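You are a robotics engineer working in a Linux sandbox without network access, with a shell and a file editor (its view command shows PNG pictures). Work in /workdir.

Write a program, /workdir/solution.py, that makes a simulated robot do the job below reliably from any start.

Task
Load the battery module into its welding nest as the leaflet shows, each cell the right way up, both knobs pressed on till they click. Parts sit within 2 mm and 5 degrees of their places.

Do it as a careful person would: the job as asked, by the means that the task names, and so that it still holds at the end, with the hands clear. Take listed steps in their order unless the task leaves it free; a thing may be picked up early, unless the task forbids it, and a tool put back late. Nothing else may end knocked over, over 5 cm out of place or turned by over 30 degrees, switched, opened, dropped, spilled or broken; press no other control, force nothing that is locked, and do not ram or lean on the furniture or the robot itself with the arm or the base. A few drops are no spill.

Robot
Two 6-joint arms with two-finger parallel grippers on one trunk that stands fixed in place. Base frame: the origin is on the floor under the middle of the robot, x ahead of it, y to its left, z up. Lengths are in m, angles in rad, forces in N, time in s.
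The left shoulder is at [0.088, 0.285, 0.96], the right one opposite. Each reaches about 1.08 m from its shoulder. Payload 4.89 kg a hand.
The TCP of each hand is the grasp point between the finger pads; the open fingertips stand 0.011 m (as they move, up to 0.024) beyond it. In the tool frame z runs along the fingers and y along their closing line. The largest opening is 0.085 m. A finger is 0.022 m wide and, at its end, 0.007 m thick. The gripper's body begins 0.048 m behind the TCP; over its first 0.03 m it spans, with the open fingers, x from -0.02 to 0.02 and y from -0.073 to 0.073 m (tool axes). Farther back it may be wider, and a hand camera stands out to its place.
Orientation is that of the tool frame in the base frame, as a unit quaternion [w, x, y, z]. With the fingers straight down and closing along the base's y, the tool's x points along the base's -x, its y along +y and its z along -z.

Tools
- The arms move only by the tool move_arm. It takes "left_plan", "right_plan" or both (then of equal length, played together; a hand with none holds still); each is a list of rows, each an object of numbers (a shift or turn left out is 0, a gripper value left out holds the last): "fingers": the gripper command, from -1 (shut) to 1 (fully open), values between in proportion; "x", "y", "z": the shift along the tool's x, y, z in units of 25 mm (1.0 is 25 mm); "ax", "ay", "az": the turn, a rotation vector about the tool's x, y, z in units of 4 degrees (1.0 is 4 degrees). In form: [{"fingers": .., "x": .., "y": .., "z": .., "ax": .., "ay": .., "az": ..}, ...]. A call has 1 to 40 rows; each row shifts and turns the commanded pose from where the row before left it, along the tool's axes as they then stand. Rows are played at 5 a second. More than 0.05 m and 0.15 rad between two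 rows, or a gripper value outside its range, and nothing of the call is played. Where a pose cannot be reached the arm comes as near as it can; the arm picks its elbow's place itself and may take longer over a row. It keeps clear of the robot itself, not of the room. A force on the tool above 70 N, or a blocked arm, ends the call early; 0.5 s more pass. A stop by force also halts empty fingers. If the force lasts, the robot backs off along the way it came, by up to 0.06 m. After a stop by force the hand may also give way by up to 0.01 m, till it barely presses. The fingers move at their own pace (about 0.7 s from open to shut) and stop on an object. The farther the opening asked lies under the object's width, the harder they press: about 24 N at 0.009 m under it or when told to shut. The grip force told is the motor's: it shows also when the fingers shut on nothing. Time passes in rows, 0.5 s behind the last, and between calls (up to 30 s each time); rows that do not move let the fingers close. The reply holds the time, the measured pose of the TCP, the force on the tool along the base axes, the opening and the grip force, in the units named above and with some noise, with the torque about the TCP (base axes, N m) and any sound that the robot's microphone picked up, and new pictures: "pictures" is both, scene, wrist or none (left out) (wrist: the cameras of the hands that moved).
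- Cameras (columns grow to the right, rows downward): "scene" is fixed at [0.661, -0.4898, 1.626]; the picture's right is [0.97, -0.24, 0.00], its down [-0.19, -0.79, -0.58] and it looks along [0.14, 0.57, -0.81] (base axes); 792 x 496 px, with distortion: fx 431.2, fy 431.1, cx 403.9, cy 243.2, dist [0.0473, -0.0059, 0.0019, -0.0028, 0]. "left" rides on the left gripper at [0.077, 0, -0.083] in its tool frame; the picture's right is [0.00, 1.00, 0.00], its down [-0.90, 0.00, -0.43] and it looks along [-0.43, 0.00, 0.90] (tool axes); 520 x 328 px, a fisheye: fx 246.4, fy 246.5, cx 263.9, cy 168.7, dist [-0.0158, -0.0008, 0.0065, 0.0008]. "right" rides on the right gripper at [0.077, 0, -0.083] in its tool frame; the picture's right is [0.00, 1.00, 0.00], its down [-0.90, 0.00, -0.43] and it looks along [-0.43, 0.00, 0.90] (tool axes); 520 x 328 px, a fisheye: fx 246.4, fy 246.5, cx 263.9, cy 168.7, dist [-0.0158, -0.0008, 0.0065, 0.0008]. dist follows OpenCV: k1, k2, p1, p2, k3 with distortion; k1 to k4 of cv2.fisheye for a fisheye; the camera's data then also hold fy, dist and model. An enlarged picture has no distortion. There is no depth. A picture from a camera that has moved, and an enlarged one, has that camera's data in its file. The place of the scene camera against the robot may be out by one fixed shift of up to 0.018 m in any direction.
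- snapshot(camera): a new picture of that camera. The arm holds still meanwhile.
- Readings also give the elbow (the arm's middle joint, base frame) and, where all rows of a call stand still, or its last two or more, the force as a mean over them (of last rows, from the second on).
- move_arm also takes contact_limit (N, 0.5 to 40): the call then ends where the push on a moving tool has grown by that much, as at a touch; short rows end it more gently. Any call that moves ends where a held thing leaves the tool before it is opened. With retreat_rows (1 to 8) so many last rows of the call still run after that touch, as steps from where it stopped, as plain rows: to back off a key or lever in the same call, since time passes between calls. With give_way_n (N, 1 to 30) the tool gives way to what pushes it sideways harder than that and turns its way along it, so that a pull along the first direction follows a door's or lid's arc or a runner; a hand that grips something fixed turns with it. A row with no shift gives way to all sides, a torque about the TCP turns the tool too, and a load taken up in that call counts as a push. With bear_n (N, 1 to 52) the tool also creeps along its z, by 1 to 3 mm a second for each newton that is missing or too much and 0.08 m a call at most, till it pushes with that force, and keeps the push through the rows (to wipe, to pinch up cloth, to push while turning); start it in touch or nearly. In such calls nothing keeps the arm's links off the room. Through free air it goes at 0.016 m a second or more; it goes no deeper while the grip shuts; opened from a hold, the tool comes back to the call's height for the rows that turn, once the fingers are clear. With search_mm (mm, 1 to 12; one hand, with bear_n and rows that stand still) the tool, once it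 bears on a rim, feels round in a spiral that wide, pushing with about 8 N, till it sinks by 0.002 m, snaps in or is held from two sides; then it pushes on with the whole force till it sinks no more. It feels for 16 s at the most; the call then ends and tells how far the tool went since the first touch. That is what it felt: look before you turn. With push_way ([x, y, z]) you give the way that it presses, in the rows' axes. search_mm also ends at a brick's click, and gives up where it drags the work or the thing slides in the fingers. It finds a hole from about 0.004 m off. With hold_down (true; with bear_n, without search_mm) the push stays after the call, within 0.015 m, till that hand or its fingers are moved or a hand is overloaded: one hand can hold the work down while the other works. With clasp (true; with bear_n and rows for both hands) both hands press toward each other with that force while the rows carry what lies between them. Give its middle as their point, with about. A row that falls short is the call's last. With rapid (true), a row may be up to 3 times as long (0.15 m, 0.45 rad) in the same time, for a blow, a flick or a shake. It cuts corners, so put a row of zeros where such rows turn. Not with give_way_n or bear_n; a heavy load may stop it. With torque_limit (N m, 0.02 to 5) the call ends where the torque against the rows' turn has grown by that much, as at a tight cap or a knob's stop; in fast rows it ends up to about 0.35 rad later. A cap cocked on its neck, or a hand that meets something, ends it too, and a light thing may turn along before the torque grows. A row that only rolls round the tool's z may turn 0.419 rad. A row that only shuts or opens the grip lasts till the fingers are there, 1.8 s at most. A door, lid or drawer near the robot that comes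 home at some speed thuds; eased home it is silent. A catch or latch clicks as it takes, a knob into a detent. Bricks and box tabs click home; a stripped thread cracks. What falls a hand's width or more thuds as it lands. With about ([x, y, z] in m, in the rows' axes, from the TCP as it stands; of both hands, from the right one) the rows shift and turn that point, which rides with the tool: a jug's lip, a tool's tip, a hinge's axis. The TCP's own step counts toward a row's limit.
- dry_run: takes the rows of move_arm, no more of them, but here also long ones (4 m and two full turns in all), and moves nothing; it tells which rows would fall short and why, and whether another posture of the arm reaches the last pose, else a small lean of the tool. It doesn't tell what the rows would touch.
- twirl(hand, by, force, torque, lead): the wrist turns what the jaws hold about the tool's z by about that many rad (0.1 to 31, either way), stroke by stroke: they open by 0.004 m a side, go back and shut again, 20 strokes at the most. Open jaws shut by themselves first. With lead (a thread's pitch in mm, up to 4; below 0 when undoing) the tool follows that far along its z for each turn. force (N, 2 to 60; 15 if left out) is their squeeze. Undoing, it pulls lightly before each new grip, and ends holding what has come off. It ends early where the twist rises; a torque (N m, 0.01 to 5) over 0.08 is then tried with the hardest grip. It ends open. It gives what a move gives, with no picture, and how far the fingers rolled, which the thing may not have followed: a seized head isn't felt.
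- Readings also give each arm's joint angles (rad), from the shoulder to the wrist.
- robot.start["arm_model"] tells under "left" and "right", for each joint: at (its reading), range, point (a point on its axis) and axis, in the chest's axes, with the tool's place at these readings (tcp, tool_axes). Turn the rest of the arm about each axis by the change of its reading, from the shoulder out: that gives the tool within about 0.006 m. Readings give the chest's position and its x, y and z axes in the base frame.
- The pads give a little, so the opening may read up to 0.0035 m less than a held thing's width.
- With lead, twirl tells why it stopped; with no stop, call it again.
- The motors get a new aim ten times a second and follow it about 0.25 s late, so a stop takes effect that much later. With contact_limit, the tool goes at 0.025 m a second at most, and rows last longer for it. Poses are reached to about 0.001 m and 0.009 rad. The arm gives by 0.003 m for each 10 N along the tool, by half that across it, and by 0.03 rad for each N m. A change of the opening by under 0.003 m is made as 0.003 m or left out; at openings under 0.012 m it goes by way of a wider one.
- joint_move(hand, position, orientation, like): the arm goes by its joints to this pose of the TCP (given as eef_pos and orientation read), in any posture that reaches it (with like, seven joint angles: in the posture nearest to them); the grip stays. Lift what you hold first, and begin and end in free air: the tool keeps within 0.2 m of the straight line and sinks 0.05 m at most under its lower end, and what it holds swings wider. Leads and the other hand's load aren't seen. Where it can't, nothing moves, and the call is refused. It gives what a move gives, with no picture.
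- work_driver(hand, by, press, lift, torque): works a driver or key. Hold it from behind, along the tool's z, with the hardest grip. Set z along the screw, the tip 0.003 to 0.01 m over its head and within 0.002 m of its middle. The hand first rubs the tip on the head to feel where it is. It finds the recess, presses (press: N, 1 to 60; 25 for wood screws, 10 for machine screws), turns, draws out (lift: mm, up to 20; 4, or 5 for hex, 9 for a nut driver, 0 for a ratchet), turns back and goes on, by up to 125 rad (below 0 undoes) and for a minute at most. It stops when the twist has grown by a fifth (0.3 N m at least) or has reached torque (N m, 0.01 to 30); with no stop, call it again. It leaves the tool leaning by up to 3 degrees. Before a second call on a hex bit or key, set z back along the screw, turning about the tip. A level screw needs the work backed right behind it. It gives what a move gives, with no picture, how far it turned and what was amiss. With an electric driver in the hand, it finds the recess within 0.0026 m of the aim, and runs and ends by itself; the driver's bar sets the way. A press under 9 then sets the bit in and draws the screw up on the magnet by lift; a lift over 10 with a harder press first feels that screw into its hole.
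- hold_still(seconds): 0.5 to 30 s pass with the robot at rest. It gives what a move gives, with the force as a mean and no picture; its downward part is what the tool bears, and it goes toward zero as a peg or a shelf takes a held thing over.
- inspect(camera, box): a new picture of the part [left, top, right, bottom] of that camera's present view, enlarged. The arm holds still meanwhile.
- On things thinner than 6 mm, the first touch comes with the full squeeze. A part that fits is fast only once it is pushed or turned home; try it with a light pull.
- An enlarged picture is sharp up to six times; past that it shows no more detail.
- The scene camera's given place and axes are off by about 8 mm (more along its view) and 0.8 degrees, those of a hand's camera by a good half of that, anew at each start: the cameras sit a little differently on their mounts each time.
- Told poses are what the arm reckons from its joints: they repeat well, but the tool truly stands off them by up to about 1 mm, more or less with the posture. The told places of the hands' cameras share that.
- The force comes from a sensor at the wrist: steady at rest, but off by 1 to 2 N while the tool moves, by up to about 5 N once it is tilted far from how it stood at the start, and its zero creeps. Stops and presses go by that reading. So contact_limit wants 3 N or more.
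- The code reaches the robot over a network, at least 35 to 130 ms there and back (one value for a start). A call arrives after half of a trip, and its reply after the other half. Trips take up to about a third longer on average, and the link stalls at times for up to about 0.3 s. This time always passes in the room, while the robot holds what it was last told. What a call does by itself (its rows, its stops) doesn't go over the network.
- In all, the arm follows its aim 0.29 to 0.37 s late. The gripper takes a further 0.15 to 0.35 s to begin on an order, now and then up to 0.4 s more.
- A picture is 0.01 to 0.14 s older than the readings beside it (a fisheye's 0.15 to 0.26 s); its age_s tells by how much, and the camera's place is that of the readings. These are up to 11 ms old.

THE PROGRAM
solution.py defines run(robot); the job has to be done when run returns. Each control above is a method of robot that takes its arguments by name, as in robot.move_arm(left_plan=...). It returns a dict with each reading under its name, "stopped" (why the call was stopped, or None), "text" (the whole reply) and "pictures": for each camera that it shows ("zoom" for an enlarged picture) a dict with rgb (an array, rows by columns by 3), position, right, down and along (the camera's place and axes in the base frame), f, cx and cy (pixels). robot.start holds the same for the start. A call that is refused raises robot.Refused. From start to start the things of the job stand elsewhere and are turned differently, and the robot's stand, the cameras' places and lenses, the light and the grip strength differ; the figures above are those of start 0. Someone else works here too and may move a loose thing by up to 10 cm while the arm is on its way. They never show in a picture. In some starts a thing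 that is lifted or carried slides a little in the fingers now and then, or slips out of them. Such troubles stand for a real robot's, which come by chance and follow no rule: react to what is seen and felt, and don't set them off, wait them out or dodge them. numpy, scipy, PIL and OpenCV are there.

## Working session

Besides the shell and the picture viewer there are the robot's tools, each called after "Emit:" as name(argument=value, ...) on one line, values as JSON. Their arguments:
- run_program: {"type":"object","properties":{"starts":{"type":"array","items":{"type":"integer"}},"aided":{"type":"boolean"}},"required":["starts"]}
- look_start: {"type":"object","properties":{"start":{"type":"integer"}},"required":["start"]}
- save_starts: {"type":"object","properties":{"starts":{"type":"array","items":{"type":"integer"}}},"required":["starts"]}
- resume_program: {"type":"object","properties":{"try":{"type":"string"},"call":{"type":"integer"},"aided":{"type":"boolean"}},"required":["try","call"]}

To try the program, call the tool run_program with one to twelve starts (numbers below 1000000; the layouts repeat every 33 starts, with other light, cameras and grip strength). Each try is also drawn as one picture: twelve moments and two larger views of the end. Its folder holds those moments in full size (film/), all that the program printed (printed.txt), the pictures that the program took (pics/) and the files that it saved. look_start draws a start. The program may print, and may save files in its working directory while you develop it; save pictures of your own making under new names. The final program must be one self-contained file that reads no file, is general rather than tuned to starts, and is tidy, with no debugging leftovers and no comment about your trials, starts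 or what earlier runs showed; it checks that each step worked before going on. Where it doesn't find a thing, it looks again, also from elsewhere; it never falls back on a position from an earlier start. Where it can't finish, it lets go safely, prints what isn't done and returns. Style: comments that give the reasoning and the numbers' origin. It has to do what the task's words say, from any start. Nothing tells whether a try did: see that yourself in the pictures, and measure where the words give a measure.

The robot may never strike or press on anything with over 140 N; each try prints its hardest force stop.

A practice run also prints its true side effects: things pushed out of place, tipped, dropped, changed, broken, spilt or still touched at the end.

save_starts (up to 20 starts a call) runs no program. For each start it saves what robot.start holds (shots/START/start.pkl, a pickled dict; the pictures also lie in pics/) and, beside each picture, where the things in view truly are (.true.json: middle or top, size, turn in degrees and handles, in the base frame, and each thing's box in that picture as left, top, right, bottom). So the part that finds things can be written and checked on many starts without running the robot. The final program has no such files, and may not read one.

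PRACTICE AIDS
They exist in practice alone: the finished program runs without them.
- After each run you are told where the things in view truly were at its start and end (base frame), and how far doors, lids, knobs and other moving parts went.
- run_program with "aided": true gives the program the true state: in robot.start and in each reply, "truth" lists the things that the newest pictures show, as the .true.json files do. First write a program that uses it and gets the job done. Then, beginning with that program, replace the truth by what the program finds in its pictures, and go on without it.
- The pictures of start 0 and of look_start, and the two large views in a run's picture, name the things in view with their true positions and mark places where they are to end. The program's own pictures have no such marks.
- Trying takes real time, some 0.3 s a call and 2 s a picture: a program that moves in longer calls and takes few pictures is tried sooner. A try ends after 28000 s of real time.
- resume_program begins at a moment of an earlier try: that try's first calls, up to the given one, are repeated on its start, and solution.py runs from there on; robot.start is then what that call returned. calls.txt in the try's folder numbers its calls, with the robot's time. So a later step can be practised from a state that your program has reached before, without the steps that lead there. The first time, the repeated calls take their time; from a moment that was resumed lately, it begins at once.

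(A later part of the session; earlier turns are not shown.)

```bash
cd /workdir; cat dev/d_vision.py
```

```text
# ----------------------------------------------------------------------------------------------
# Pictures, and fitting a shape's edges to them.
# ----------------------------------------------------------------------------------------------

def ramp(value, low, high):
    return np.clip((value - low) / (high - low), 0, 1)


class Picture:
    """An enlarged picture (it has no distortion), white-balanced so that the table reads about 1."""

    def __init__(self, data, tool, mount, screens=(), white=None):
        self.tool, self.mount, self.screens = tool, mount, list(screens)
        self.focal, self.centre = float(data["f"]), np.array([data["cx"], data["cy"]], float)
        rgb = np.asarray(data["rgb"], np.float32)
        self.size = np.array(rgb.shape[1::-1])
        if white is None:
            # The table is the largest pale area in a wide view; its median colour serves as white.
            some = rgb[::4, ::4].reshape(-1, 3)
            pale = some[some.min(axis=1) > 0.62 * some.max(axis=1)]
            pale = pale if len(pale) > 200 else some
            bright = pale.sum(axis=1)
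            white = np.median(pale[bright > 0.62 * np.percentile(bright, 92)], axis=0)
        self.white = white
        self.image = cv2.GaussianBlur(rgb / np.maximum(white, 1), (0, 0), 0.9)

    @property
    def T(self):
        return self.tool @ self.mount

    @property
    def eye(self):
        return self.T[:3, 3]

    def project(self, X):
        """Pixels of points given in the camera's axes."""
        return X[..., :2] / np.maximum(X[..., 2:], 1e-3) * self.focal + self.centre

    def pixels(self, points):
        return self.project(apply(inv(self.T), points))

    def sample(self, pixels):
        grid = np.asarray(pixels, np.float32)
        return cv2.remap(self.image, grid[..., 0], grid[..., 1], cv2.INTER_LINEAR, borderMode=cv2.BORDER_REPLICATE)

    def colours(self, points):
        return self.sample(self.pixels(points)[None])[0]

    def visible(self, points, solids=()):
        u = self.pixels(points)
        seen = (u > 3).all(axis=1) & (u < self.size - 4).all(axis=1)
        if seen.any():
            eye, middle = self.eye, points.mean(axis=0)
            solids = self.screens + list(solids)
            spread = np.linalg.norm(points - middle, axis=1).max()
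            centres = np.reshape([solid.T[:3, 3] for solid in solids], (-1, 3))
            for solid, aside in zip(solids, np.linalg.norm(np.cross(centres - eye, unit(middle - eye)), axis=1)):
                if aside < solid.radius + spread:
                    seen &= ~solid.hides(eye, points)
        return seen

    def free(self, solids, level):
        """Mask of the pixels that see down to this height past the hand and the given solids."""
        mask = np.ones(self.image.shape[:2], np.uint8)
        for solid in self.screens + list(solids):
            points = solid.skin(0.01)
            X = apply(inv(self.T), points[points[:, 2] > level - 2 * MM])
            X = X[X[:, 2] > 0.01]
            if len(X) > 2:
                cv2.fillConvexPoly(mask, cv2.convexHull(self.project(X).astype(np.int32)), 0)
        return mask.astype(np.float32)


class Matches:
    """For each visible edge point of a shape, the nearest fitting edge in one picture."""

    def __init__(self, picture, shape, T, reach, screens=(), creases=True):
        self.picture = picture
        point, tangent, outward, colour, crease = shape.seen_from(apply(inv(T), picture.eye))
        own = [solid.grown(-0.45 * MM) for solid in shape.at(T)]
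        shows = np.ones(len(point), bool)
        for solid in own * shape.even:
            shows &= crease | ~solid.hides(picture.eye, 2 * apply(T, point) - picture.eye)
        keep = shows & picture.visible(apply(T, point), own + list(screens)) & (creases | ~crease)
        self.point, tangent, outward, colour = point[keep], tangent[keep], outward[keep], colour[keep]
        self.crease, self.count, self.share = crease[keep], int(keep.sum()), keep.sum() / shows.sum()
        if not self.count:
            return
        C = inv(picture.T) @ T
        X = apply(C, self.point)
        u = picture.project(X)
        along = unit(picture.project(apply(C, self.point + 1e-4 * tangent)) - u)
        self.normal = np.c_[along[:, 1], -along[:, 0]]
        out = picture.project(apply(C, self.point + 1e-4 * outward)) - u
        self.normal *= np.where((self.normal * out).sum(axis=1) < 0, -1, 1)[:, None]
        self.pixel = X[:, 2] / picture.focal

        span = np.maximum(reach / self.pixel, 2.0)
        steps = np.arange(-np.ceil(span.max()) - 2, np.ceil(span.max()) + 3)
        line = u[:, None] + steps[None, :, None] * self.normal[:, None]
        profile = sum(picture.sample(line + side * along[:, None]) for side in (-1.5, 0, 1.5)) / 3
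        change, steps = profile[:, :-2] - profile[:, 2:], steps[1:-1]
        strength = np.where(colour.any(axis=1)[:, None], (change * colour[:, None]).sum(axis=2),
                            np.linalg.norm(change, axis=2) * 0.58)
        # A change is judged against the brightness there, so that edges on black parts count too.
        floor = 0.008 + 0.028 * profile[:, 1:-1].mean(axis=2)
        peak = np.zeros(strength.shape, bool)
        peak[:, 1:-1] = (strength[:, 1:-1] >= strength[:, :-2]) & (strength[:, 1:-1] > strength[:, 2:])
        peak &= (strength > floor) & (np.abs(steps) <= span[:, None])
        merit = np.where(peak, strength * np.exp(-(steps / span[:, None]) ** 2), 0)
        i, best = np.arange(self.count), np.clip(merit.argmax(axis=1), 1, len(steps) - 2)
        a, b, c = strength[i, best - 1], strength[i, best], strength[i, best + 1]
        where = steps[best] + np.clip(0.5 * (a - c) / np.minimum(a - 2 * b + c, -1e-9), -1, 1)
        self.found = merit.max(axis=1) > 0
        self.quality = self.found * np.clip(b / (3 * floor[i, best]), 0, 1)
        self.target = u + where[:, None] * self.normal

    def miss(self, T):
        """How far each edge lies from its match, as a length at the thing's distance."""
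        u = self.picture.project(apply(inv(self.picture.T) @ T, self.point))
        return ((u - self.target) * self.normal).sum(axis=1) * self.pixel

    def slopes(self, T):
        """Change of the misses with a nudge of the thing, and with a nudge of the camera."""
        C, picture = inv(self.picture.T) @ T, self.picture
        X = apply(C, self.point)
        u = picture.project(X)
        g = np.stack([((picture.project(X + 1e-5 * e) - u) * self.normal).sum(axis=1) for e in np.eye(3)], axis=1)
        g *= self.pixel[:, None] / 1e-5
        own = g @ C[:3, :3]
        return np.c_[own, np.cross(self.point, own)], -np.c_[g, np.cross(X, g)]

    def weights(self, miss, reach):
        # Neighbouring points err alike, so each counts as if it were good to 0.5 mm or a pixel.
        return self.quality / (1 + (miss / (0.3 * reach)) ** 2) ** 2 / (0.5 * MM + self.pixel) ** 2


def doubt(place, height, tilt, yaw, up=EZ):
    """How far a pose may be off (mm, mm, degrees, degrees), in the order of a nudge; up is in the thing's axes."""
    share = np.square(up)
    return np.r_[(place + (height - place) * share) * MM, (tilt + (yaw - tilt) * share) * DEG]


class Fit:
    """The pose that lays a shape's edges on those in the pictures, sought from a guess."""

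    REACHES = np.array([12, 8, 5.5, 4, 2.8, 2, 1.4, 1, 0.7, 0.7]) * MM

    def __init__(self, shape, guess, pictures, spread, reach=4 * MM, screens=(), start=None):
        self.shape, self.T = shape, guess if start is None else start
        self.score = self.merit = self.detail = self.count = 0
        self.error = np.full(6, np.inf)   # DEV
        prior = np.diag(1 / spread ** 2)
        for r in self.REACHES[self.REACHES <= reach * 1.01]:
            sets = [Matches(p, shape, self.T, r, screens, r < 3 * MM) for p in pictures]
            sets = [m for m in sets if m.count]
            if not sets:
                return
            for _ in range(3):
                H, g = prior.copy(), prior @ offset(guess, self.T)
                for m in sets:
                    miss, J = m.miss(self.T), m.slopes(self.T)[0]
                    w = m.weights(miss, r)
                    H += J.T @ (J * w[:, None])
                    g += J.T @ (w * miss)
                self.T = nudge(self.T, -np.linalg.solve(H, g))
        # The score is the share of the visible outline that has a matching edge right on it.
        hits = np.concatenate([m.found & (np.abs(m.miss(self.T)) < 0.3 * MM + 0.5 * m.pixel) for m in sets])
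        outline = ~np.concatenate([m.crease for m in sets])
        self.sets, self.count = sets, outline.sum()
        self.score = hits[outline].mean() if self.count else 0.0
        self.detail = hits.mean()   # with the faint edges within, which show only in some light
        self.merit = self.score * np.sqrt(max(m.share for m in sets))   # a thing that is mostly hidden proves less
        self.error = np.sqrt(np.diag(np.linalg.inv(H)))   # DEV


def search(shape, guess, pictures, spread, reach, screens=(), tries=12):
    """The best fit from the guess and, unless that is convincing, from starts scattered about it."""
    middle = pose(shape.solids[0].T[:3, 3])
    steps = np.random.default_rng(0).uniform(-1.4, 1.4, (tries, 6)) * spread
    best = Fit(shape, guess, pictures, spread, reach, screens)
    for step in steps:
        if best.score > 0.8 or not best.count:
            break
        fit = Fit(shape, guess, pictures, spread, reach, screens, nudge(guess @ middle, step) @ inv(middle))
        best = max(best, fit, key=lambda f: f.merit)
    # A row of like holes also fits, though less well, a hole or two along.
    for x in (shape.pitch, -shape.pitch):
        while x and best.score < 0.85:
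            fit = Fit(shape, best.T @ shift(x), pictures, spread, reach, screens)
            if fit.merit <= best.merit:
                break
            best = fit
    return best


def adjust_mount(mount, nominal, sightings):
    """The camera's mount that best explains several sightings (shape, pose, spread, pictures) together."""
    poses = [T for _, T, _, _ in sightings]
    for reach in np.repeat(Fit.REACHES[4:], 2):
        # A hand's camera sits within about 0.45 degrees of its nominal aim.
        H = np.diag(1 / np.concatenate([doubt(10, 10, 0.45, 0.45)] + [spread for _, _, spread, _ in sightings]) ** 2)
        g = H @ np.concatenate([offset(nominal, mount)] + [offset(s[1], T) for s, T in zip(sightings, poses)])
        for i, ((shape, _, _, pictures), T) in enumerate(zip(sightings, poses)):
            for picture in pictures:
                picture.mount = mount
                m = Matches(picture, shape, T, reach)
                if m.count:
                    miss, J = m.miss(T), np.zeros((m.count, len(g)))
                    J[:, 6 * i + 6:6 * i + 12], J[:, :6] = m.slopes(T)
                    w = m.weights(miss, reach)
                    H += J.T @ (J * w[:, None])
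                    g += J.T @ (w * miss)
        steps = -np.linalg.solve(H, g).reshape(-1, 6)
        mount, poses = nudge(mount, steps[0]), [nudge(T, step) for T, step in zip(poses, steps[1:])]
    return mount, poses
```

```bash
cd /workdir; cat dev/e_finding.py
```

```text
# ----------------------------------------------------------------------------------------------
# Finding things: a colour pattern on a chart of the table proposes places, the edges confirm them.
# ----------------------------------------------------------------------------------------------

GRID = 2 * MM
CHART_X, CHART_Y = np.arange(0.5, 1.22, GRID), np.arange(-0.74, 0.74, GRID)   # as far as the arms reach


def tints(colours):
    """How surely (0 to 1) each colour is one of the job's. Shares of the sum don't mind shadows."""
    r, g, b = np.moveaxis(colours / (colours.sum(axis=-1, keepdims=True) + 0.1), -1, 0)
    red = ramp(r + b - 2 * g, 0.18, 0.32) * ramp(r - b, 0.1, 0.2)
    blue = ramp(b - r, 0.12, 0.24)
    return {"red": red, "blue": blue, "cell": np.maximum(red, blue), "warm": ramp(r - b, 0.1, 0.22) * (1 - red), "green": ramp(2 * g - r - b, 0.12, 0.28),
            "dark": ramp(colours.max(axis=-1), 0.58, 0.42),
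            "black": ramp(colours.max(axis=-1), 0.34, 0.2)}


def evidence(picture, tint):
    if tint == "shade":   # darker than its surroundings: holes, and the shadow line at the foot of a grey thing
        grey = picture.image.max(axis=2)
        return ramp(1 - grey / (cv2.GaussianBlur(grey, (0, 0), 7) + 0.02), 0.02, 0.2)
    return tints(picture.image)[tint]


def chart(pictures, tint, level, screens=()):
    """A tint at one height over the table (rows y, columns x), and where it was seen at all."""
    x, y = np.meshgrid(np.float32(CHART_X), np.float32(CHART_Y))
    total, weight = np.zeros((2,) + x.shape, np.float32)
    plane = np.array([[GRID, 0, CHART_X[0]], [0, GRID, CHART_Y[0]], [0, 0, level], [0, 0, 1]])
    for p in pictures:
        H = np.array([[p.focal, 0, p.centre[0]], [0, p.focal, p.centre[1]], [0, 0, 1]]) @ (inv(p.T) @ plane)[:3]
        free, shown = (cv2.warpPerspective(image, H, x.shape[::-1], flags=cv2.INTER_LINEAR | cv2.WARP_INVERSE_MAP)
                       for image in (p.free(screens, level), cv2.blur(evidence(p, tint), (3, 3))))
        slant = ((x - p.eye[0]) ** 2 + (y - p.eye[1]) ** 2) / (p.eye[2] - level) ** 2
        w = free / (0.3 + slant) ** 2   # steep views weigh most
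        total += w * shown
        weight += w
    return total / (weight + 1e-3), weight > 0.1


def table_top(pictures):
    """Which of the chart is table, and where its front edge is: the floor around it is dark."""
    floor = chart(pictures, "dark", TABLE)[0]
    columns = (floor[np.abs(CHART_Y) < 0.3].mean(axis=0) > 0.45) & (CHART_X < 0.7)
    front = CHART_X[columns].max(initial=CHART_X[0]) + GRID
    rows = floor[:, (CHART_X > front) & (CHART_X < front + 0.35)].mean(axis=1) > 0.7
    return np.outer(~rows, CHART_X > front), front


def spot(x, y):
    return block(x, y, (-50, 50))


def dot(x, y, radius):
    return drum(x, y, radius, (-50, 50))


def distance(points, solids):
    return np.min([solid.distance(points) for solid in solids] + [np.ones(len(points))], axis=0)


def overlaps(shape, T, solids):
    """Whether the upper half of a thing would lie inside other things (the foot of a cell may: in the tray)."""
    body = shape.solids[0].at(T)
    points = body.grown(-min(3 * MM, body.half.min() / 2)).skin(8 * MM)
    return (distance(points[points[:, 2] >= body.T[2, 3] - 1e-6], solids) < 0).mean() > 0.12


def confirm(shape, guess, pictures, spread, screens, tries=4):
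    """The better fit of those in the two pictures that show the place best."""
    points = apply(guess, shape.edges[:, :3])
    merit = np.array([p.visible(points, screens).mean() ** 2 / np.linalg.norm(p.eye - guess[:3, 3]) for p in pictures])
    return max((search(shape, guess, [pictures[i]], spread, 5.5 * MM, screens, tries)
                for i in np.argsort(-merit)[:2] if merit[i] >= 0.3 * merit.max()), key=lambda f: f.merit)


class Pattern:
    """How a resting thing looks from above: spots of a tint at some height, with a rim that lacks the tint."""

    def __init__(self, shape, tint, level, spots, turns, rests=(np.eye(4),), spread=(4, 1, 0.3, 4), tries=4):
        self.shape, self.tint, self.level, self.spots = shape, tint, level * MM, spots
        self.turns, self.rests, self.spread, self.tries = np.asarray(turns) * DEG, rests, spread, tries
        self.size = int(max(np.linalg.norm(s.T[:2, 3]) + np.linalg.norm(s.half[:2]) for s in spots) / GRID) + 4

    def template(self, yaw):
        x, y = np.meshgrid(*[np.arange(-self.size, self.size + 1) * GRID] * 2)
        points = apply(spin(EZ, -yaw), np.c_[x.ravel(), y.ravel(), 0 * x.ravel()])
        d = distance(points, self.spots).reshape(x.shape) / GRID
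        on = np.clip(0.5 - d, 0, 1)
        rim = np.clip(3.5 - d, 0, 1) - on
        return np.float32(on / on.sum() - rim / rim.sum())

    def proposals(self, pictures, screens, area, ground):
        """Poses on a ground of this height where the pattern shows, the clearest first."""
        shown, seen = chart(pictures, self.tint, ground + self.level, screens)
        # What is wider than 80 mm both ways is the floor or other furniture, not a part.
        wide = cv2.morphologyEx(np.maximum(shown, ~seen), cv2.MORPH_OPEN, np.ones((41, 41), np.uint8))
        shown = np.maximum(shown - wide, 0) * area
        scores = np.array([cv2.filter2D(shown, -1, self.template(a), borderType=cv2.BORDER_CONSTANT) for a in self.turns])
        best, which = scores.max(axis=0), scores.argmax(axis=0)
        while best.max() > 0.15:
            row, column = np.unravel_index(best.argmax(), best.shape)
            yield flat(CHART_X[column], CHART_Y[row], ground, self.turns[which[row, column]])
            cv2.circle(best, (int(column), int(row)), self.size // 2 + 1, 0, -1)

    def find(self, pictures, known, wanted, area, ground=TABLE):
        """The best fits, up to so many, that overlap neither each other nor the known solids."""
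        found, fits = [], []
        for guess in itertools.islice(self.proposals(pictures, known, area, ground), wanted + 5):
            fits += [confirm(self.shape, guess @ rest, pictures, doubt(*self.spread, rest[2, :3]), known, self.tries)
                     for rest in self.rests]
            found, taken = [], list(known)
            for fit in sorted(fits, key=lambda f: -f.merit):
                if len(found) < wanted and fit.score > 0.55 and fit.merit > 0.4 and not overlaps(self.shape, fit.T, taken):
                    found.append(fit)
                    taken += self.shape.at(fit.T)
            if sum(f.merit > 0.72 for f in found) == wanted:
                break
        return found


def rests(shape, tilt, ways=1):
    """Poses of a tipped thing that faces so many ways."""
    return [spin(EZ, 2 * np.pi * i / ways) @ tipped(shape, tilt) for i in range(ways)]


HALF_TURN, QUARTER_TURN, FACING_ROBOT = np.arange(-180, 0, 4), np.arange(0, 90, 6), np.arange(-130, -49, 2)
LONG_PART, SQUARE, HALF_SQUARE = [spot((-92, 92), (-28, 28))], [spot((-24, 24), (-24, 24))], [spot((-11, 11), (-24, 24))]
# Long parts lie on the table, on the 10 mm rails, or aslant on both.
LOW_OR_HIGH, LEANING = [np.eye(4), shift(z=10 * MM)], (7, 6, 8, 4)
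# Large things come first: what they cover is no longer taken for something small of the same colour.
# The later patterns of a kind, for one that has fallen, are tried only while one is missing.
PATTERNS = [
    Pattern(NEST, "red", 15, [spot((x - 10, x + 10), (-7, 7)) for x in COLUMNS[::2]], FACING_ROBOT,
            [shift(0, 39 * MM, NEST_THICKNESS)]),
    Pattern(LEAFLET, "red", 18, [spot((x - 7, x + 7), (-5, 5)) for x in (-37.4, 0, 37.4)], FACING_ROBOT,
            [shift(-100 * MM, -8 * MM, 3 * MM) @ spin(EX, 60.5 * DEG)], (5, 3, 2, 3)),
    Pattern(PLATE, "green", 12, LONG_PART, HALF_TURN, LOW_OR_HIGH, LEANING, 10),
    Pattern(UPPER, "warm", 20, LONG_PART, HALF_TURN, LOW_OR_HIGH, LEANING, 10),
    Pattern(LOWER, "dark", 24, LONG_PART, HALF_TURN, LOW_OR_HIGH, LEANING, 16),
    Pattern(MASK, "shade", 20, [dot(x, y, 4) for x, y in POCKETS + [(x, 0) for x in POSTS]], HALF_TURN, spread=(5, 4, 3, 5)),
    Pattern(CELL, "red", 67, [dot(0, 0, 11)], [0], spread=(5, 1, 1, 1)),
    Pattern(CELL, "cell", 11, [spot((-35, 35), (-10.5, 10.5))], HALF_TURN, rests(CELL, 90, 2), (5, 6, 10, 4), 10),
    Pattern(CELL, "red", 67, [dot(0, 0, 11)], [0], spread=(5, 2, 3, 1), tries=10),
    Pattern(CELL, "blue", 67, [dot(0, 0, 11)], [0], rests(CELL, 180), (5, 2, 3, 1), 10),
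    Pattern(BRIDGE, "warm", 2, SQUARE, QUARTER_TURN),
    Pattern(BRIDGE, "warm", 11, SQUARE, QUARTER_TURN, rests(BRIDGE, 180) + rests(BRIDGE, 153, 4), (4, 2, 4, 5)),
    Pattern(TERMINAL, "warm", 2, HALF_SQUARE, HALF_TURN, rests(TERMINAL, 0, 2)),
    Pattern(TERMINAL, "warm", 7, HALF_SQUARE, HALF_TURN, rests(TERMINAL, -152, 2) + rests(TERMINAL, 90, 2), (5, 2, 4, 5)),
    Pattern(KNOB, "black", 14, [dot(0, 0, 11.5)], [0], spread=(5, 1, 1, 1)),
    Pattern(KNOB, "black", 11, [dot(0, 0, 12.5)], [0], rests(KNOB, 90, 8), (4, 1, 2, 12)),
]
# The tray and the rails are screwed down with the nest, so they are looked for beside it.
BESIDE_NEST = {TRAY: flat(-0.275, 0.02, -NEST_THICKNESS), RAILS: flat(0.27, -0.005, -NEST_THICKNESS, np.pi / 2)}
NUMBERS = {CELL: 10, BRIDGE: 2, KNOB: 2}   # of all else there is one
SURE = 0.12   # the least margin for which way round a thing lies; clear views give 0.2 and more


def clarity(shape, T, pictures, screens):
    """How clearly the pictures show the shape's faint edges (walls, ridge) where this pose puts them."""
    edges = shape.edges[shape.edges[:, 15] == 3]
    points, across = apply(T, edges[:, :3]), edges[:, 6:9] @ T[:3, :3].T
    contrasts = []
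    for picture in pictures:
        seen = picture.visible(points, screens)
        if seen.mean() > 0.5:
            u = picture.pixels(points[seen])
            normal = unit(picture.pixels(points[seen] + 1e-4 * across[seen]) - u)
            profile = picture.sample(u[:, None] + np.linspace(-2, 2, 5)[None, :, None] * normal[:, None])
            change = np.linalg.norm(profile.max(axis=1) - profile.min(axis=1), axis=1)
            contrasts.append(np.median(change / profile.sum(axis=2).mean(axis=1)))
    return np.mean(contrasts) if contrasts else 0.0


def overhang(shape, T, pictures, screens):
    """Whether copper shows (+) or not (-) where this pose has the terminal's tab stand out past its foot."""
    foot, tab = shape.at(T)
    points = Solid(tab.T, np.maximum(tab.half - 1.5 * MM, 0)).skin(2 * MM)
    total = 0.0
    for picture in pictures:
        beyond = picture.eye + 1.5 * (points - picture.eye)
        seen = picture.visible(points, screens) & ~foot.grown(np.array([1.2, 1.2, 0]) * MM).hides(picture.eye, beyond)
        if seen.any():
            total += (tints(picture.colours(points[seen]))["warm"] - 0.5).sum() / len(points)
    return total


def bore(shape, T, pictures, screens):
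    """Whether a dark hole shows (+) or not (-) where this pose has the knob's bore."""
    hole, rim = (apply(T, np.c_[circle(0, 0, radius * MM)[0], np.zeros(20)]) for radius in (2.5, 7))
    shades = [np.median(p.colours(hole)) / np.median(p.colours(rim)) for p in pictures
              if unit(T[:3, 3] - p.eye) @ T[:3, 2] > 0.35 and p.visible(rim, screens).all()]
    return 0.6 - np.mean(shades) if shades else 0.0   # the bore is a tenth as bright as its rim


def which_way(fit, pictures, screens):
    """The fit's pose or its twin, and by what margin the pictures prefer it."""
    shape, picture = fit.shape, fit.sets[0].picture
    if shape.twin is None or shape in BARS and tilt_of(fit.T) > 20 * DEG:   # a fallen bar shows that by its tilt
        return fit.T, np.inf
    poses = [fit.T, Fit(shape, fit.T @ shape.twin, [picture], doubt(2, 0.3, 0.3, 2), 2 * MM, screens).T]
    scores = [{TERMINAL: overhang, KNOB: bore}.get(shape, clarity)(shape, T, pictures, screens) for T in poses]
    return poses[np.argmax(scores)], abs(scores[0] - scores[1])


def fits_at_rest(shape, T, picture, screens):
    """Fits for all the ways in which a small thing can rest where the picture shows the pose T."""
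    eye, middle = picture.eye, shape.middle(T)
    column = np.linspace(np.r_[middle[:2], TABLE], middle, 60)
    ground = column[distance(column, screens) < 0, 2].max(initial=TABLE)
    for tilt in RESTS[shape]:
        for yaw in range(0, 360 // (1 if tilt % 180 else len(shape.turns)), 30):
            rest = flat(0, 0, ground, yaw * DEG) @ tipped(shape, tilt)
            x, y, _ = eye + (middle - eye) * (shape.middle(rest)[2] - eye[2]) / (middle[2] - eye[2])
            yield Fit(shape, shift(x, y) @ rest, [picture], doubt(5, 2, 2, 15, rest[2, :3]), 8 * MM, screens)


class Thing:
    def __init__(self, shape, T, state):
        self.shape, self.T = shape, T
        self.state = state   # fixed, loose, held or placed
        self.safe = False   # known to be within reach when its turn comes
        self.certainty = np.inf   # how clearly it was seen which way round it lies

    @property
    def solids(self):
        return self.shape.at(self.T)

    @property
    def spread(self):
        """How far off a close look may find it. A thing that stands level on the table has its height from that."""
        level = abs(self.T[2, 2]) > np.cos((0.5 if self.shape in LONG_PARTS else 3.5) * DEG)
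        return doubt(4, 0.7, 0.3, 4) if level and self.shape.skin(self.T, 1)[:, 2].min() < TABLE + 3 * MM else doubt(4, 3, 3, 3)

    def matches(self, T, place, angle):
        """Whether the outline at T is this thing's, whichever way round it lies."""
        twins = [np.eye(4)] if self.shape.twin is None else [np.eye(4), self.shape.twin]
        steps = [offset(self.T @ turned @ twin, T) for turned in self.shape.turns for twin in twins]
        return any(np.linalg.norm(step[:3]) < place and np.linalg.norm(step[3:]) < angle for step in steps)


def locate(thing, picture, screens):
    """The best fit near where a thing was last seen. A small thing that has fallen may rest another way than it seemed to."""
    shape = thing.shape
    fit = search(shape, thing.T, [picture], thing.spread, 5.5 * MM, screens)
    if fit.score < 0.9 and shape in RESTS:
        other = max(fits_at_rest(shape, thing.T, picture, screens), key=lambda f: f.merit)
        fit = other if other.score > 0.6 and other.merit > fit.merit + 0.1 else fit
    for tilt, turned in itertools.product(RESTS.get(shape, ())[1:], shape.turns):
        rest = tipped(shape, tilt)
        ground = fit.T @ turned @ inv(rest)
        if tilt_of(ground) < 9 * DEG and ground[2, 3] < TABLE + 4 * MM:   # the table tells its height better than the picture
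            guess = flat(*shape.middle(fit.T)[:2], TABLE, yaw_of(ground)) @ rest
            flush = Fit(shape, guess, [picture], doubt(4, 0.5, 0.3, 4, rest[2, :3]), 4 * MM, screens)
            return flush if flush.score > fit.score - 0.12 else fit
    return fit


class Bench:
    """All that is known to be on the table."""

    def __init__(self):
        self.things, self.front = [], CHART_X[0]

    def of(self, shape, *states):
        return [t for t in self.things if t.shape is shape and (not states or t.state in states)]

    @property
    def nest(self):
        return self.of(NEST)[0].T

    @property
    def loose(self):
        return [t for t in self.things if t.state == "loose"]

    def on_nest(self, thing):
        """Whether a thing lies where the module is built."""
        return block((-100, 100), (-36, 36), (-2, 200)).at(self.nest).distance(thing.shape.skin(thing.T)).min() < 0

    def by_nest(self, thing):
        """Whether a thing is so near that the stack may be in the hand's way."""
        return NEST.solids[0].at(self.nest).distance(thing.shape.skin(thing.T)).min() < 0.14

    def solids(self, *but):
        return [solid for t in self.things if t.state != "held" and t not in but for solid in t.solids]

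    def stack(self):
        """The nest with the long parts that are in it, as one shape."""
        stack = Shape("stack")
        for t in self.of(NEST) + [t for t in self.things if t.state == "placed" and t.shape in LONG_PARTS]:
            stack.include(t.shape, (inv(self.nest) @ t.T)[2, 3])
        return stack

    def missing(self, shape):
        return NUMBERS.get(shape, 1) - len(self.of(shape))

    @property
    def incomplete(self):
        return any(self.missing(pattern.shape) for pattern in PATTERNS)

    def take_stock(self, pictures):
        """Finds all loose things anew, and the fixtures that aren't known yet."""
        table, self.front = table_top(pictures)
        before, self.things = self.loose, [t for t in self.things if t.state != "loose"]
        for pattern in PATTERNS:
            if pattern.shape is CELL and self.of(NEST):   # the long parts that cover the rails are known by now
                self.find_beside_nest(pictures)
            self.find(pattern, pictures, table, TABLE)
        if self.of(NEST):
            on_nest = np.hypot(CHART_X - self.nest[0, 3], (CHART_Y[:, None] - self.nest[1, 3]) / 2) < 0.07
            # What has fallen may lie on the nest, tray and flat parts, or on the lower frame, cells or mask in the nest.
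            for ground, area in ((16, table), (39, on_nest), (89, on_nest), (110, on_nest)):
                for pattern in PATTERNS[2:]:
                    self.find(pattern, pictures, area, TABLE + ground * MM)
        for thing in self.loose:
            self.settle(thing, pictures)
            for old in before:   # of a thing that hasn't moved, it may be known already which way round it lies
                if old.certainty > thing.certainty and old.shape is thing.shape and old.matches(thing.T, 6 * MM, 6 * DEG):
                    thing.T, thing.certainty = old.T, old.certainty

    def settle(self, thing, pictures):
        """A long part with nothing under it lies flat on the table, which one view alone hardly shows."""
        level, others = flat(*thing.T[:2, 3], TABLE, yaw_of(thing.T)), self.solids(thing)
        if thing.shape in LONG_PARTS and tilt_of(thing.T) < 10 * DEG and distance(thing.shape.skin(level), others).min() > -MM:
            free, flush = (confirm(thing.shape, T, pictures, spread, others, 0)
                           for T, spread in ((thing.T, thing.spread), (level, doubt(4, 0.7, 0.2, 3))))
            sunk = thing.shape.skin(free.T, 1)[:, 2].min() < TABLE - 2.5 * MM
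            if flush.score > (0.55 if sunk else free.score - 0.12):
                thing.T = flush.T

    def find(self, pattern, pictures, area, ground):
        shape, known = pattern.shape, self.solids()
        for fit in pattern.find(pictures, known, self.missing(shape), area, ground) if self.missing(shape) else ():
            if distance(shape.skin(fit.T), [nest.solids[0] for nest in self.of(NEST)]).min() < -4 * MM:
                continue   # it can't be inside the nest's plate, so it stands on it and is found at that height
            thing = Thing(shape, fit.T, "fixed" if shape in (NEST, LEAFLET) else "loose")
            thing.T, thing.certainty = which_way(fit, pictures, known)
            self.things.append(thing)
            note("found", shape.name, where(thing.T), "score %.2f merit %.2f sure %.2f" % (fit.score, fit.merit, thing.certainty))   # DEV

    def find_beside_nest(self, pictures):
        for shape, place in BESIDE_NEST.items():
            if self.missing(shape):
                fit = confirm(shape, self.nest @ place, pictures, doubt(4, 0.5, 0.1, 1), self.solids())
                if fit.score > 0.4:
                    self.things.append(Thing(shape, fit.T, "fixed"))
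                    note("found", shape.name, where(fit.T), "score %.2f merit %.2f" % (fit.score, fit.merit))   # DEV
```

```bash
cd /workdir; cat dev/g_plan.py
```

```text
# ----------------------------------------------------------------------------------------------
# Planning: how to grip a thing, how the arm stands for it, and which way it travels.
# ----------------------------------------------------------------------------------------------

HOVER = TABLE + 0.088   # hand and load travel at least this high: 18 mm over a standing cell
OVER_POSTS = TABLE + NEST_THICKNESS + POST_HEIGHT + 0.016
LINK_RADIUS = 0.07


class Grip:
    """How the hand sits on a part: G is the tool's pose in the part's axes."""

    def __init__(self, G, width, play, cost=0.0):
        self.G, self.width, self.cost = G, width, cost
        # Orders under 12 mm go by way of a wider opening, which there may be no room for.
        self.opening, self.release = (max(width + extra, 12.5 * MM) for extra in (2 * play, 6.5 * MM))

    def holds(self, opening):
        """Whether shut fingers have the part between them; the pads give by up to 3.5 mm."""
        return max(self.width - 4.5 * MM, self.width / 2) < opening < self.width + 1.5 * MM

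    def slipped(self, G):
        return Grip(G, self.width, (self.opening - self.width) / 2)


def grip_from_above(x, y, low, heading, pitch, width, play, cost=0.0, axes=np.eye(4)):
    """The pads meet over (x, y), with the fingertips' lowest corner at the height low (mm, degrees)."""
    G = pointing_down(heading * DEG, pitch * DEG)
    sine, cosine = abs(np.sin(pitch * DEG)), np.cos(pitch * DEG)
    tip = np.r_[(x, y) + 6 * G[:2, 2], low + max(8 * sine, 11 * sine - 3 * cosine)] * MM
    G[:3, 3] = tip - fingertip(width * MM) * G[:3, 2]
    return Grip(axes @ G, width * MM, play * MM, cost + (pitch / 25) ** 2)


PITCHES = (0, 10, -10, 20, -20, 30, -30, 40, -37)   # leaning the hand adds reach, and lifts the camera over a post
FINE_PITCHES = range(-35, 41, 5)   # behind the nest, the reach and the stack leave only a few degrees


def grips_across(lows, headings=(0,)):
    """A long part is held across its 56 mm, as near its middle as posts and neighbours allow."""
    return [grip_from_above(x, 0, low, heading, pitch, 56, play, (x / 35) ** 2 + extra + (play < 6))
            for x in range(-50, 51, 10) for low, extra in lows for heading in headings for pitch in PITCHES
            for play in (6, 3.5)]


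def grips_on_end(length, depth, diameter, axes=np.eye(4)):
    return [grip_from_above(0, 0, length - depth, 0, pitch, diameter, play, play < 6, axes)
            for pitch in PITCHES for play in (6, 3.5)]


GRIPS = {
    # On the rails the fingers can reach past the plate's 4 mm; on the table they must stop short.
    PLATE: grips_across([(-2.5, 0), (0.9, 0.6), (1.8, 2)]),
    LOWER: grips_across([(4, 0), (10, 1)]),
    UPPER: grips_across([(1.5, 0), (4, 1)], (0, 180)),
    MASK: grips_across([(8, 0), (13, 1)]),
    # A cell is held by its last 13 mm: then it is 6 mm into its pocket with the fingers above its neighbours.
    CELL: grips_on_end(70, 13, 21) + grips_on_end(70, 13, 21, tipped(CELL, 180)),
    KNOB: grips_on_end(22.5, 18, 22) + grips_on_end(22.5, 12, 22),
    BRIDGE: [grip_from_above(0, y, 4, 90, pitch, 8, 5, abs(y) / 10) for y in (0, -10, 10) for pitch in FINE_PITCHES]
    + [grip_from_above(0, 0, 5.5, 0, pitch, 48, 4, 2) for pitch in FINE_PITCHES],
    # The tab will stand 12 mm from a post, so the fingers take it near one end.
    TERMINAL: [grip_from_above(10.5, side * y, 4, heading, pitch, 2, 5, (y - 10) / 3)
               for y in (11, 13, 15, 17) for side in (-1, 1) for heading in (90, -90) for pitch in PITCHES]
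    + [grip_from_above(7, 0, 4.7, heading, pitch, 28, 4, 0.5) for heading in (0, 180) for pitch in FINE_PITCHES],
}


def grips_to_roll(shape, tilts, width, alongs=(0,)):
    """For a thing that lies tipped: a hand that leans one way to take it and the other way to leave it rolls it upright."""
    return [grip_from_above(x, 0, low, heading, pitch, width, play, extra + (play < 6) - 0.9 * (pitch / 25) ** 2, inv(tipped(shape, tilt)))
            for tilt in tilts for x in alongs for heading in (0, 180) for pitch in (0, 20, -20, 35, -35, 45, -45, 53, 60)
            for low, extra in ((2, 0), (5, 1)) for play in (6, 3.5)]


def grips_to_shift(shape, tilt, width):
    """At right angles to those: they only take it to where there is room."""
    return [grip_from_above(0, 0, 3.5, heading, pitch, width, 4, 2, inv(tipped(shape, tilt)))
            for heading in (90, -90) for pitch in PITCHES]


# These serve only to take a thing to a better spot on the table.
SPARE_GRIPS = {
    LOWER: [grip_from_above(80, 0, 33, heading, pitch, 19, 7, 3) for heading in range(0, 360, 20) for pitch in PITCHES + (50,)],
    CELL: grips_to_roll(CELL, [90], 21, (0, 15, -15)) + grips_to_shift(CELL, 90, 70),
    KNOB: grips_to_roll(KNOB, [90, 180], 22) + grips_to_shift(KNOB, 90, 22.5),
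    BRIDGE: grips_to_roll(BRIDGE, [153, 180], 48) + grips_to_shift(BRIDGE, 180, 48),
    TERMINAL: grips_to_roll(TERMINAL, [90, -152], 48) + grips_to_shift(TERMINAL, 90, 2),
}


@functools.lru_cache
def hand_points(opening_mm):
    """Points on the hand, each with the distance it should keep; the less exact the model, the larger."""
    opening = opening_mm * MM
    groups = ((finger_solids(opening), 4, 0.7), (linkage_solids(opening) + PALM, 8, 2), (HOUSINGS, 12, 6))
    skins = [np.vstack([solid.skin(spacing * MM) for solid in solids]) for solids, spacing, _ in groups]
    return np.vstack(skins), np.concatenate([np.full(len(s), g[2] * MM) for s, g in zip(skins, groups)])


def link_points(arm, q):
    """Middles of balls that hold the forearm and the wrist."""
    elbow, first, second, third, tool = arm.model.links(q)
    return np.vstack([np.linspace(elbow, first, 6), second, third, third + 0.05 * tool[:3, 2]])


def body_solids(arm, T, q, opening):
    balls = [Solid(pose(p), (LINK_RADIUS,) * 3, True) for p in link_points(arm, q)]
    return balls + [solid.at(T) for solid in finger_solids(opening) + linkage_solids(opening) + PALM + HOUSINGS]


def room(points, margins, solids, enough=0.015):
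    """The least distance, beyond their margins, from the points to the solids."""
    low, high = (points - margins[:, None]).min(axis=0) - enough, (points + margins[:, None]).max(axis=0) + enough
    least = enough
    for solid in solids:
        reach = np.abs(solid.T[:3, :3]) @ solid.half
        if (solid.T[:3, 3] + reach > low).all() and (solid.T[:3, 3] - reach < high).all():
            least = min(least, (solid.distance(points) - margins).min())
    return least


def link_room(arm, q, solids):
    links = link_points(arm, q)
    return min(room(links, np.full(len(links), LINK_RADIUS), solids), links[:, 2].min() - LINK_RADIUS - TABLE - 0.015)


def hand_room(arm, T, q, opening, solids):
    points, margins = hand_points(round(opening / MM))
    points = apply(T, points)
    if (points[:, 2] - margins).min() < TABLE:
        return -1.0
    return min(room(points, margins, solids), link_room(arm, q, solids))


def strain(q, near):
    """How awkward a posture is: a stretched elbow, a wrist near its ends, a long way from the posture near."""
    return (2 * ramp(q[2], 0.8, 0.42) + ramp(abs(q[5]), 2.5, 2.95) + ramp(abs(q[4] - np.pi / 2), 0.9, 1.3)
            + 0.12 * np.abs(q - near).sum())


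def postures(arm, shape, grip, T, near, steepest=1.0):
    """The ways in which the arm can have this grip on a part at T: (cost, pose of the part, joints), best first."""
    poses = (T @ turned for turned in shape.turns)
    found = [(P, arm.model.joints(P @ grip.G)) for P in poses if P[2, :3] @ grip.G[:3, 2] <= steepest]
    return sorted(((strain(q, near), P, q) for P, q in found if q is not None), key=lambda item: item[0])


class Stance:
    """A hand at a part that rests at T. It comes and goes along up, and lets go gap above the part's rest."""

    def __init__(self, arm, grip, T, cost, gap, up, rise):
        self.arm, self.grip, self.T, self.cost, self.gap, self.up, self.rise = arm, grip, T, cost, gap, up, rise

    def tool(self, height=0.0):
        return pose(self.up * height) @ self.T @ self.grip.G

    def height(self):
        """How far above the part's rest the hand stands now."""
        return (self.arm.T - self.tool())[:3, 3] @ self.up


def stance(arm, shape, grip, T, solids, opening, gaps=(0.0,), clear=HOVER, limit=np.inf):
    """The best stance for a grip, from which the part can rise to the height clear; None if none is below limit."""
    best, depth = None, clear - shape.skin(T, 1)[:, 2].min()
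    for cost, P, q in postures(arm, shape, grip, T, arm.joints, steepest=-0.45):
        if cost >= limit:
            break
        closing = (P @ grip.G)[:3, 1]
        up = unit(EZ - closing[2] * closing)   # along the pads, so that they slide past the part
        if abs(closing[2]) > 0.5 or arm.model.joints(pose(up * depth / up[2]) @ P @ grip.G) is None:
            continue
        for gap in gaps:
            tool = pose(up * gap) @ P @ grip.G
            free = hand_room(arm, tool, q, opening, solids)
            if free > 0 and hand_room(arm, tool, q, grip.width, []) > 0:
                total = cost + 1.5 * max(1 - free / 0.006, 0) ** 2 + gap / 0.012 + 4 * abs(closing[2])
                if total < limit:
                    best, limit = Stance(arm, grip, P, total, gap, up, depth / up[2]), total
                break
    return best


def eased(step, solids):
    """A stance planned anew after a close look: rather than be given up, it may lose 1 mm of its margins."""
    return step(solids) or step([solid.grown(-MM) for solid in solids])


def cheapest(arm, grips, *steps, limit=np.inf):
    """The grip that is cheapest over all the steps, which give stances: (cost, stances), or None."""
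    best = None
    for grip in sorted(grips, key=lambda g: g.cost):
        cost, stances = grip.cost, []
        for step in steps:
            found = step(arm, grip, limit - cost) if cost < limit else None
            if not found:
                break
            cost, stances = cost + found.cost, stances + [found]
        else:
            best, limit = (cost, stances), cost
    return best


def sweep(arm, A, B):
    """Poses from A to B with all joints turning evenly, or None if one is out of reach."""
    a, b = arm.model.joints(A, slack=0.5), arm.model.joints(B, slack=0.05)
    if a is None or b is None:
        return None
    for n in itertools.count(1):
        poses = [arm.model.forward(a + (b - a) * i / n) for i in range(n + 1)]
        steps = np.array([offset(P, Q) for P, Q in zip(poses, poses[1:])])
        if np.linalg.norm(steps[:, :3], axis=1).max() < 0.045 and np.linalg.norm(steps[:, 3:], axis=1).max() < 0.14:
            return poses[1:-1] + [B]


def route(arm, goal, solids):
    """Poses that take hand and load to the goal clear of everything: directly, else higher or nearer the robot."""
    points, margins = hand_points(round(arm.width / MM))
    if arm.load:
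        skin = arm.load.shape.skin(inv(arm.grip.G))
        points, margins = np.vstack([points, skin]), np.r_[margins, np.zeros(len(skin))]
    lowest = lambda T: apply(T, points)[:, 2].min()

    def free(T):
        q = arm.model.joints(T, slack=0.15)
        if q is None:
            return -1.0
        return min(room(apply(T, points), margins, solids), link_room(arm, q, solids), lowest(T) - HOVER + 0.02)

    start = arm.T
    for back, height in itertools.product((0, 0.08, 0.2), (0, 0.89, 0.96, 1.05)):
        A, B = (shift(-back, 0, max(height - lowest(T), 0)) @ T for T in (start, goal))
        across = sweep(arm, A, B)
        if across is None:
            continue
        # The arm lags by 0.3 s and cuts corners, hence 12 mm of room and a pause at each corner.
        out, in_ = ([] if apart(P, Q) < MM else straight(P, Q) for P, Q in ((start, A), (B, goal)))
        between = [nudge(P, offset(P, Q) / 2) for P, Q in zip([A] + across, across)]
        if (all(free(T) > 0.012 for T in across[:-1] + between)
                and all(free(T) > min(0.012, free(end) - 2 * MM) for leg, end in ((out, start), (in_, goal)) for T in leg)):
            return out + out[-1:] + across + across[-1:] * bool(in_) + in_
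    return None


def viewpoint(target, distance, heading, pitch):
    """The tool's pose from which its camera sees the target 13 degrees above the middle, clear of the fingers."""
    T = pointing_down(heading, pitch)
    camera = T @ CAMERA @ spin(EX, 13 * DEG)
    return pose(target - distance * camera[:3, 2] - camera[:3, 3]) @ T


def viewpoints(arm, target, distance, headings, pitches, solids):
    """Those of the viewpoints that the arm can take."""
    for heading, pitch in itertools.product(headings, pitches):
        T = viewpoint(target, distance, heading, pitch * DEG)
        q = arm.model.joints(T)
        if q is not None and hand_room(arm, T, q, WIDE_OPEN, solids) > 0.014:
            yield T


def around(target, radius):
    return np.asarray(target) + radius * np.vstack([np.eye(3)[:2], -np.eye(3)[:2]])


def meeting(giver, taker, shape, held, wanted, solids):
    """Stances for handing a part over in the air, as low over the table as the wrists allow; or None."""
    end = np.sign(-held.G[2, 2]) * giver.side   # the part's z lies roughly across the robot
    spins = (0,) if shape.turns is ANY_WAY else range(0, 360 // len(shape.turns), 20)
    homes = {arm: arm.model.joints(arm.home) for arm in (giver, taker)}
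    for z in (0.93, 0.98, 1.03, 1.1):
        options = []
        for azimuth, rise, y, roll in itertools.product(range(-45, 46, 15), range(-45, 46, 15), (0, 0.1, -0.1), spins):
            T = (shift(0.72, y, z) @ spin(EZ, azimuth * DEG) @ spin(EX, (rise - 90 * end) * DEG) @ spin(EZ, roll * DEG)
                 @ inv(shape.solids[0].T))
            ways = [[way for way in postures(arm, shape, grip, T, homes[arm])[:4]
                     if link_points(arm, way[2])[:, 2].min() > HOVER + LINK_RADIUS] for arm, grip in ((giver, held), (taker, wanted))]
            options += [(a[0] + b[0], a, b) for a, b in itertools.product(*ways)]
        for cost, (_, A, qa), (_, B, qb) in sorted(options, key=lambda option: option[0])[:40]:
            # Each hand comes and goes along its own fingers.
            give, take = (Stance(arm, grip, P, cost, 0.0, -(P @ grip.G)[:3, 2], 0.045)
                          for arm, grip, P in ((giver, held, A), (taker, wanted, B)))
            others = {give: [], take: body_solids(giver, give.tool(), qa, held.width)}
            if cost < 3.5 and all(s.arm.model.joints(s.tool(s.rise)) is not None
                                  and hand_room(s.arm, s.tool(s.rise), q, s.grip.opening, solids) > 0.014
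                                  and hand_room(s.arm, s.tool(), q, s.grip.opening, solids + others[s]) > 0.002
                                  for s, q in ((give, qa), (take, qb))):
                return give, take
    return None
```

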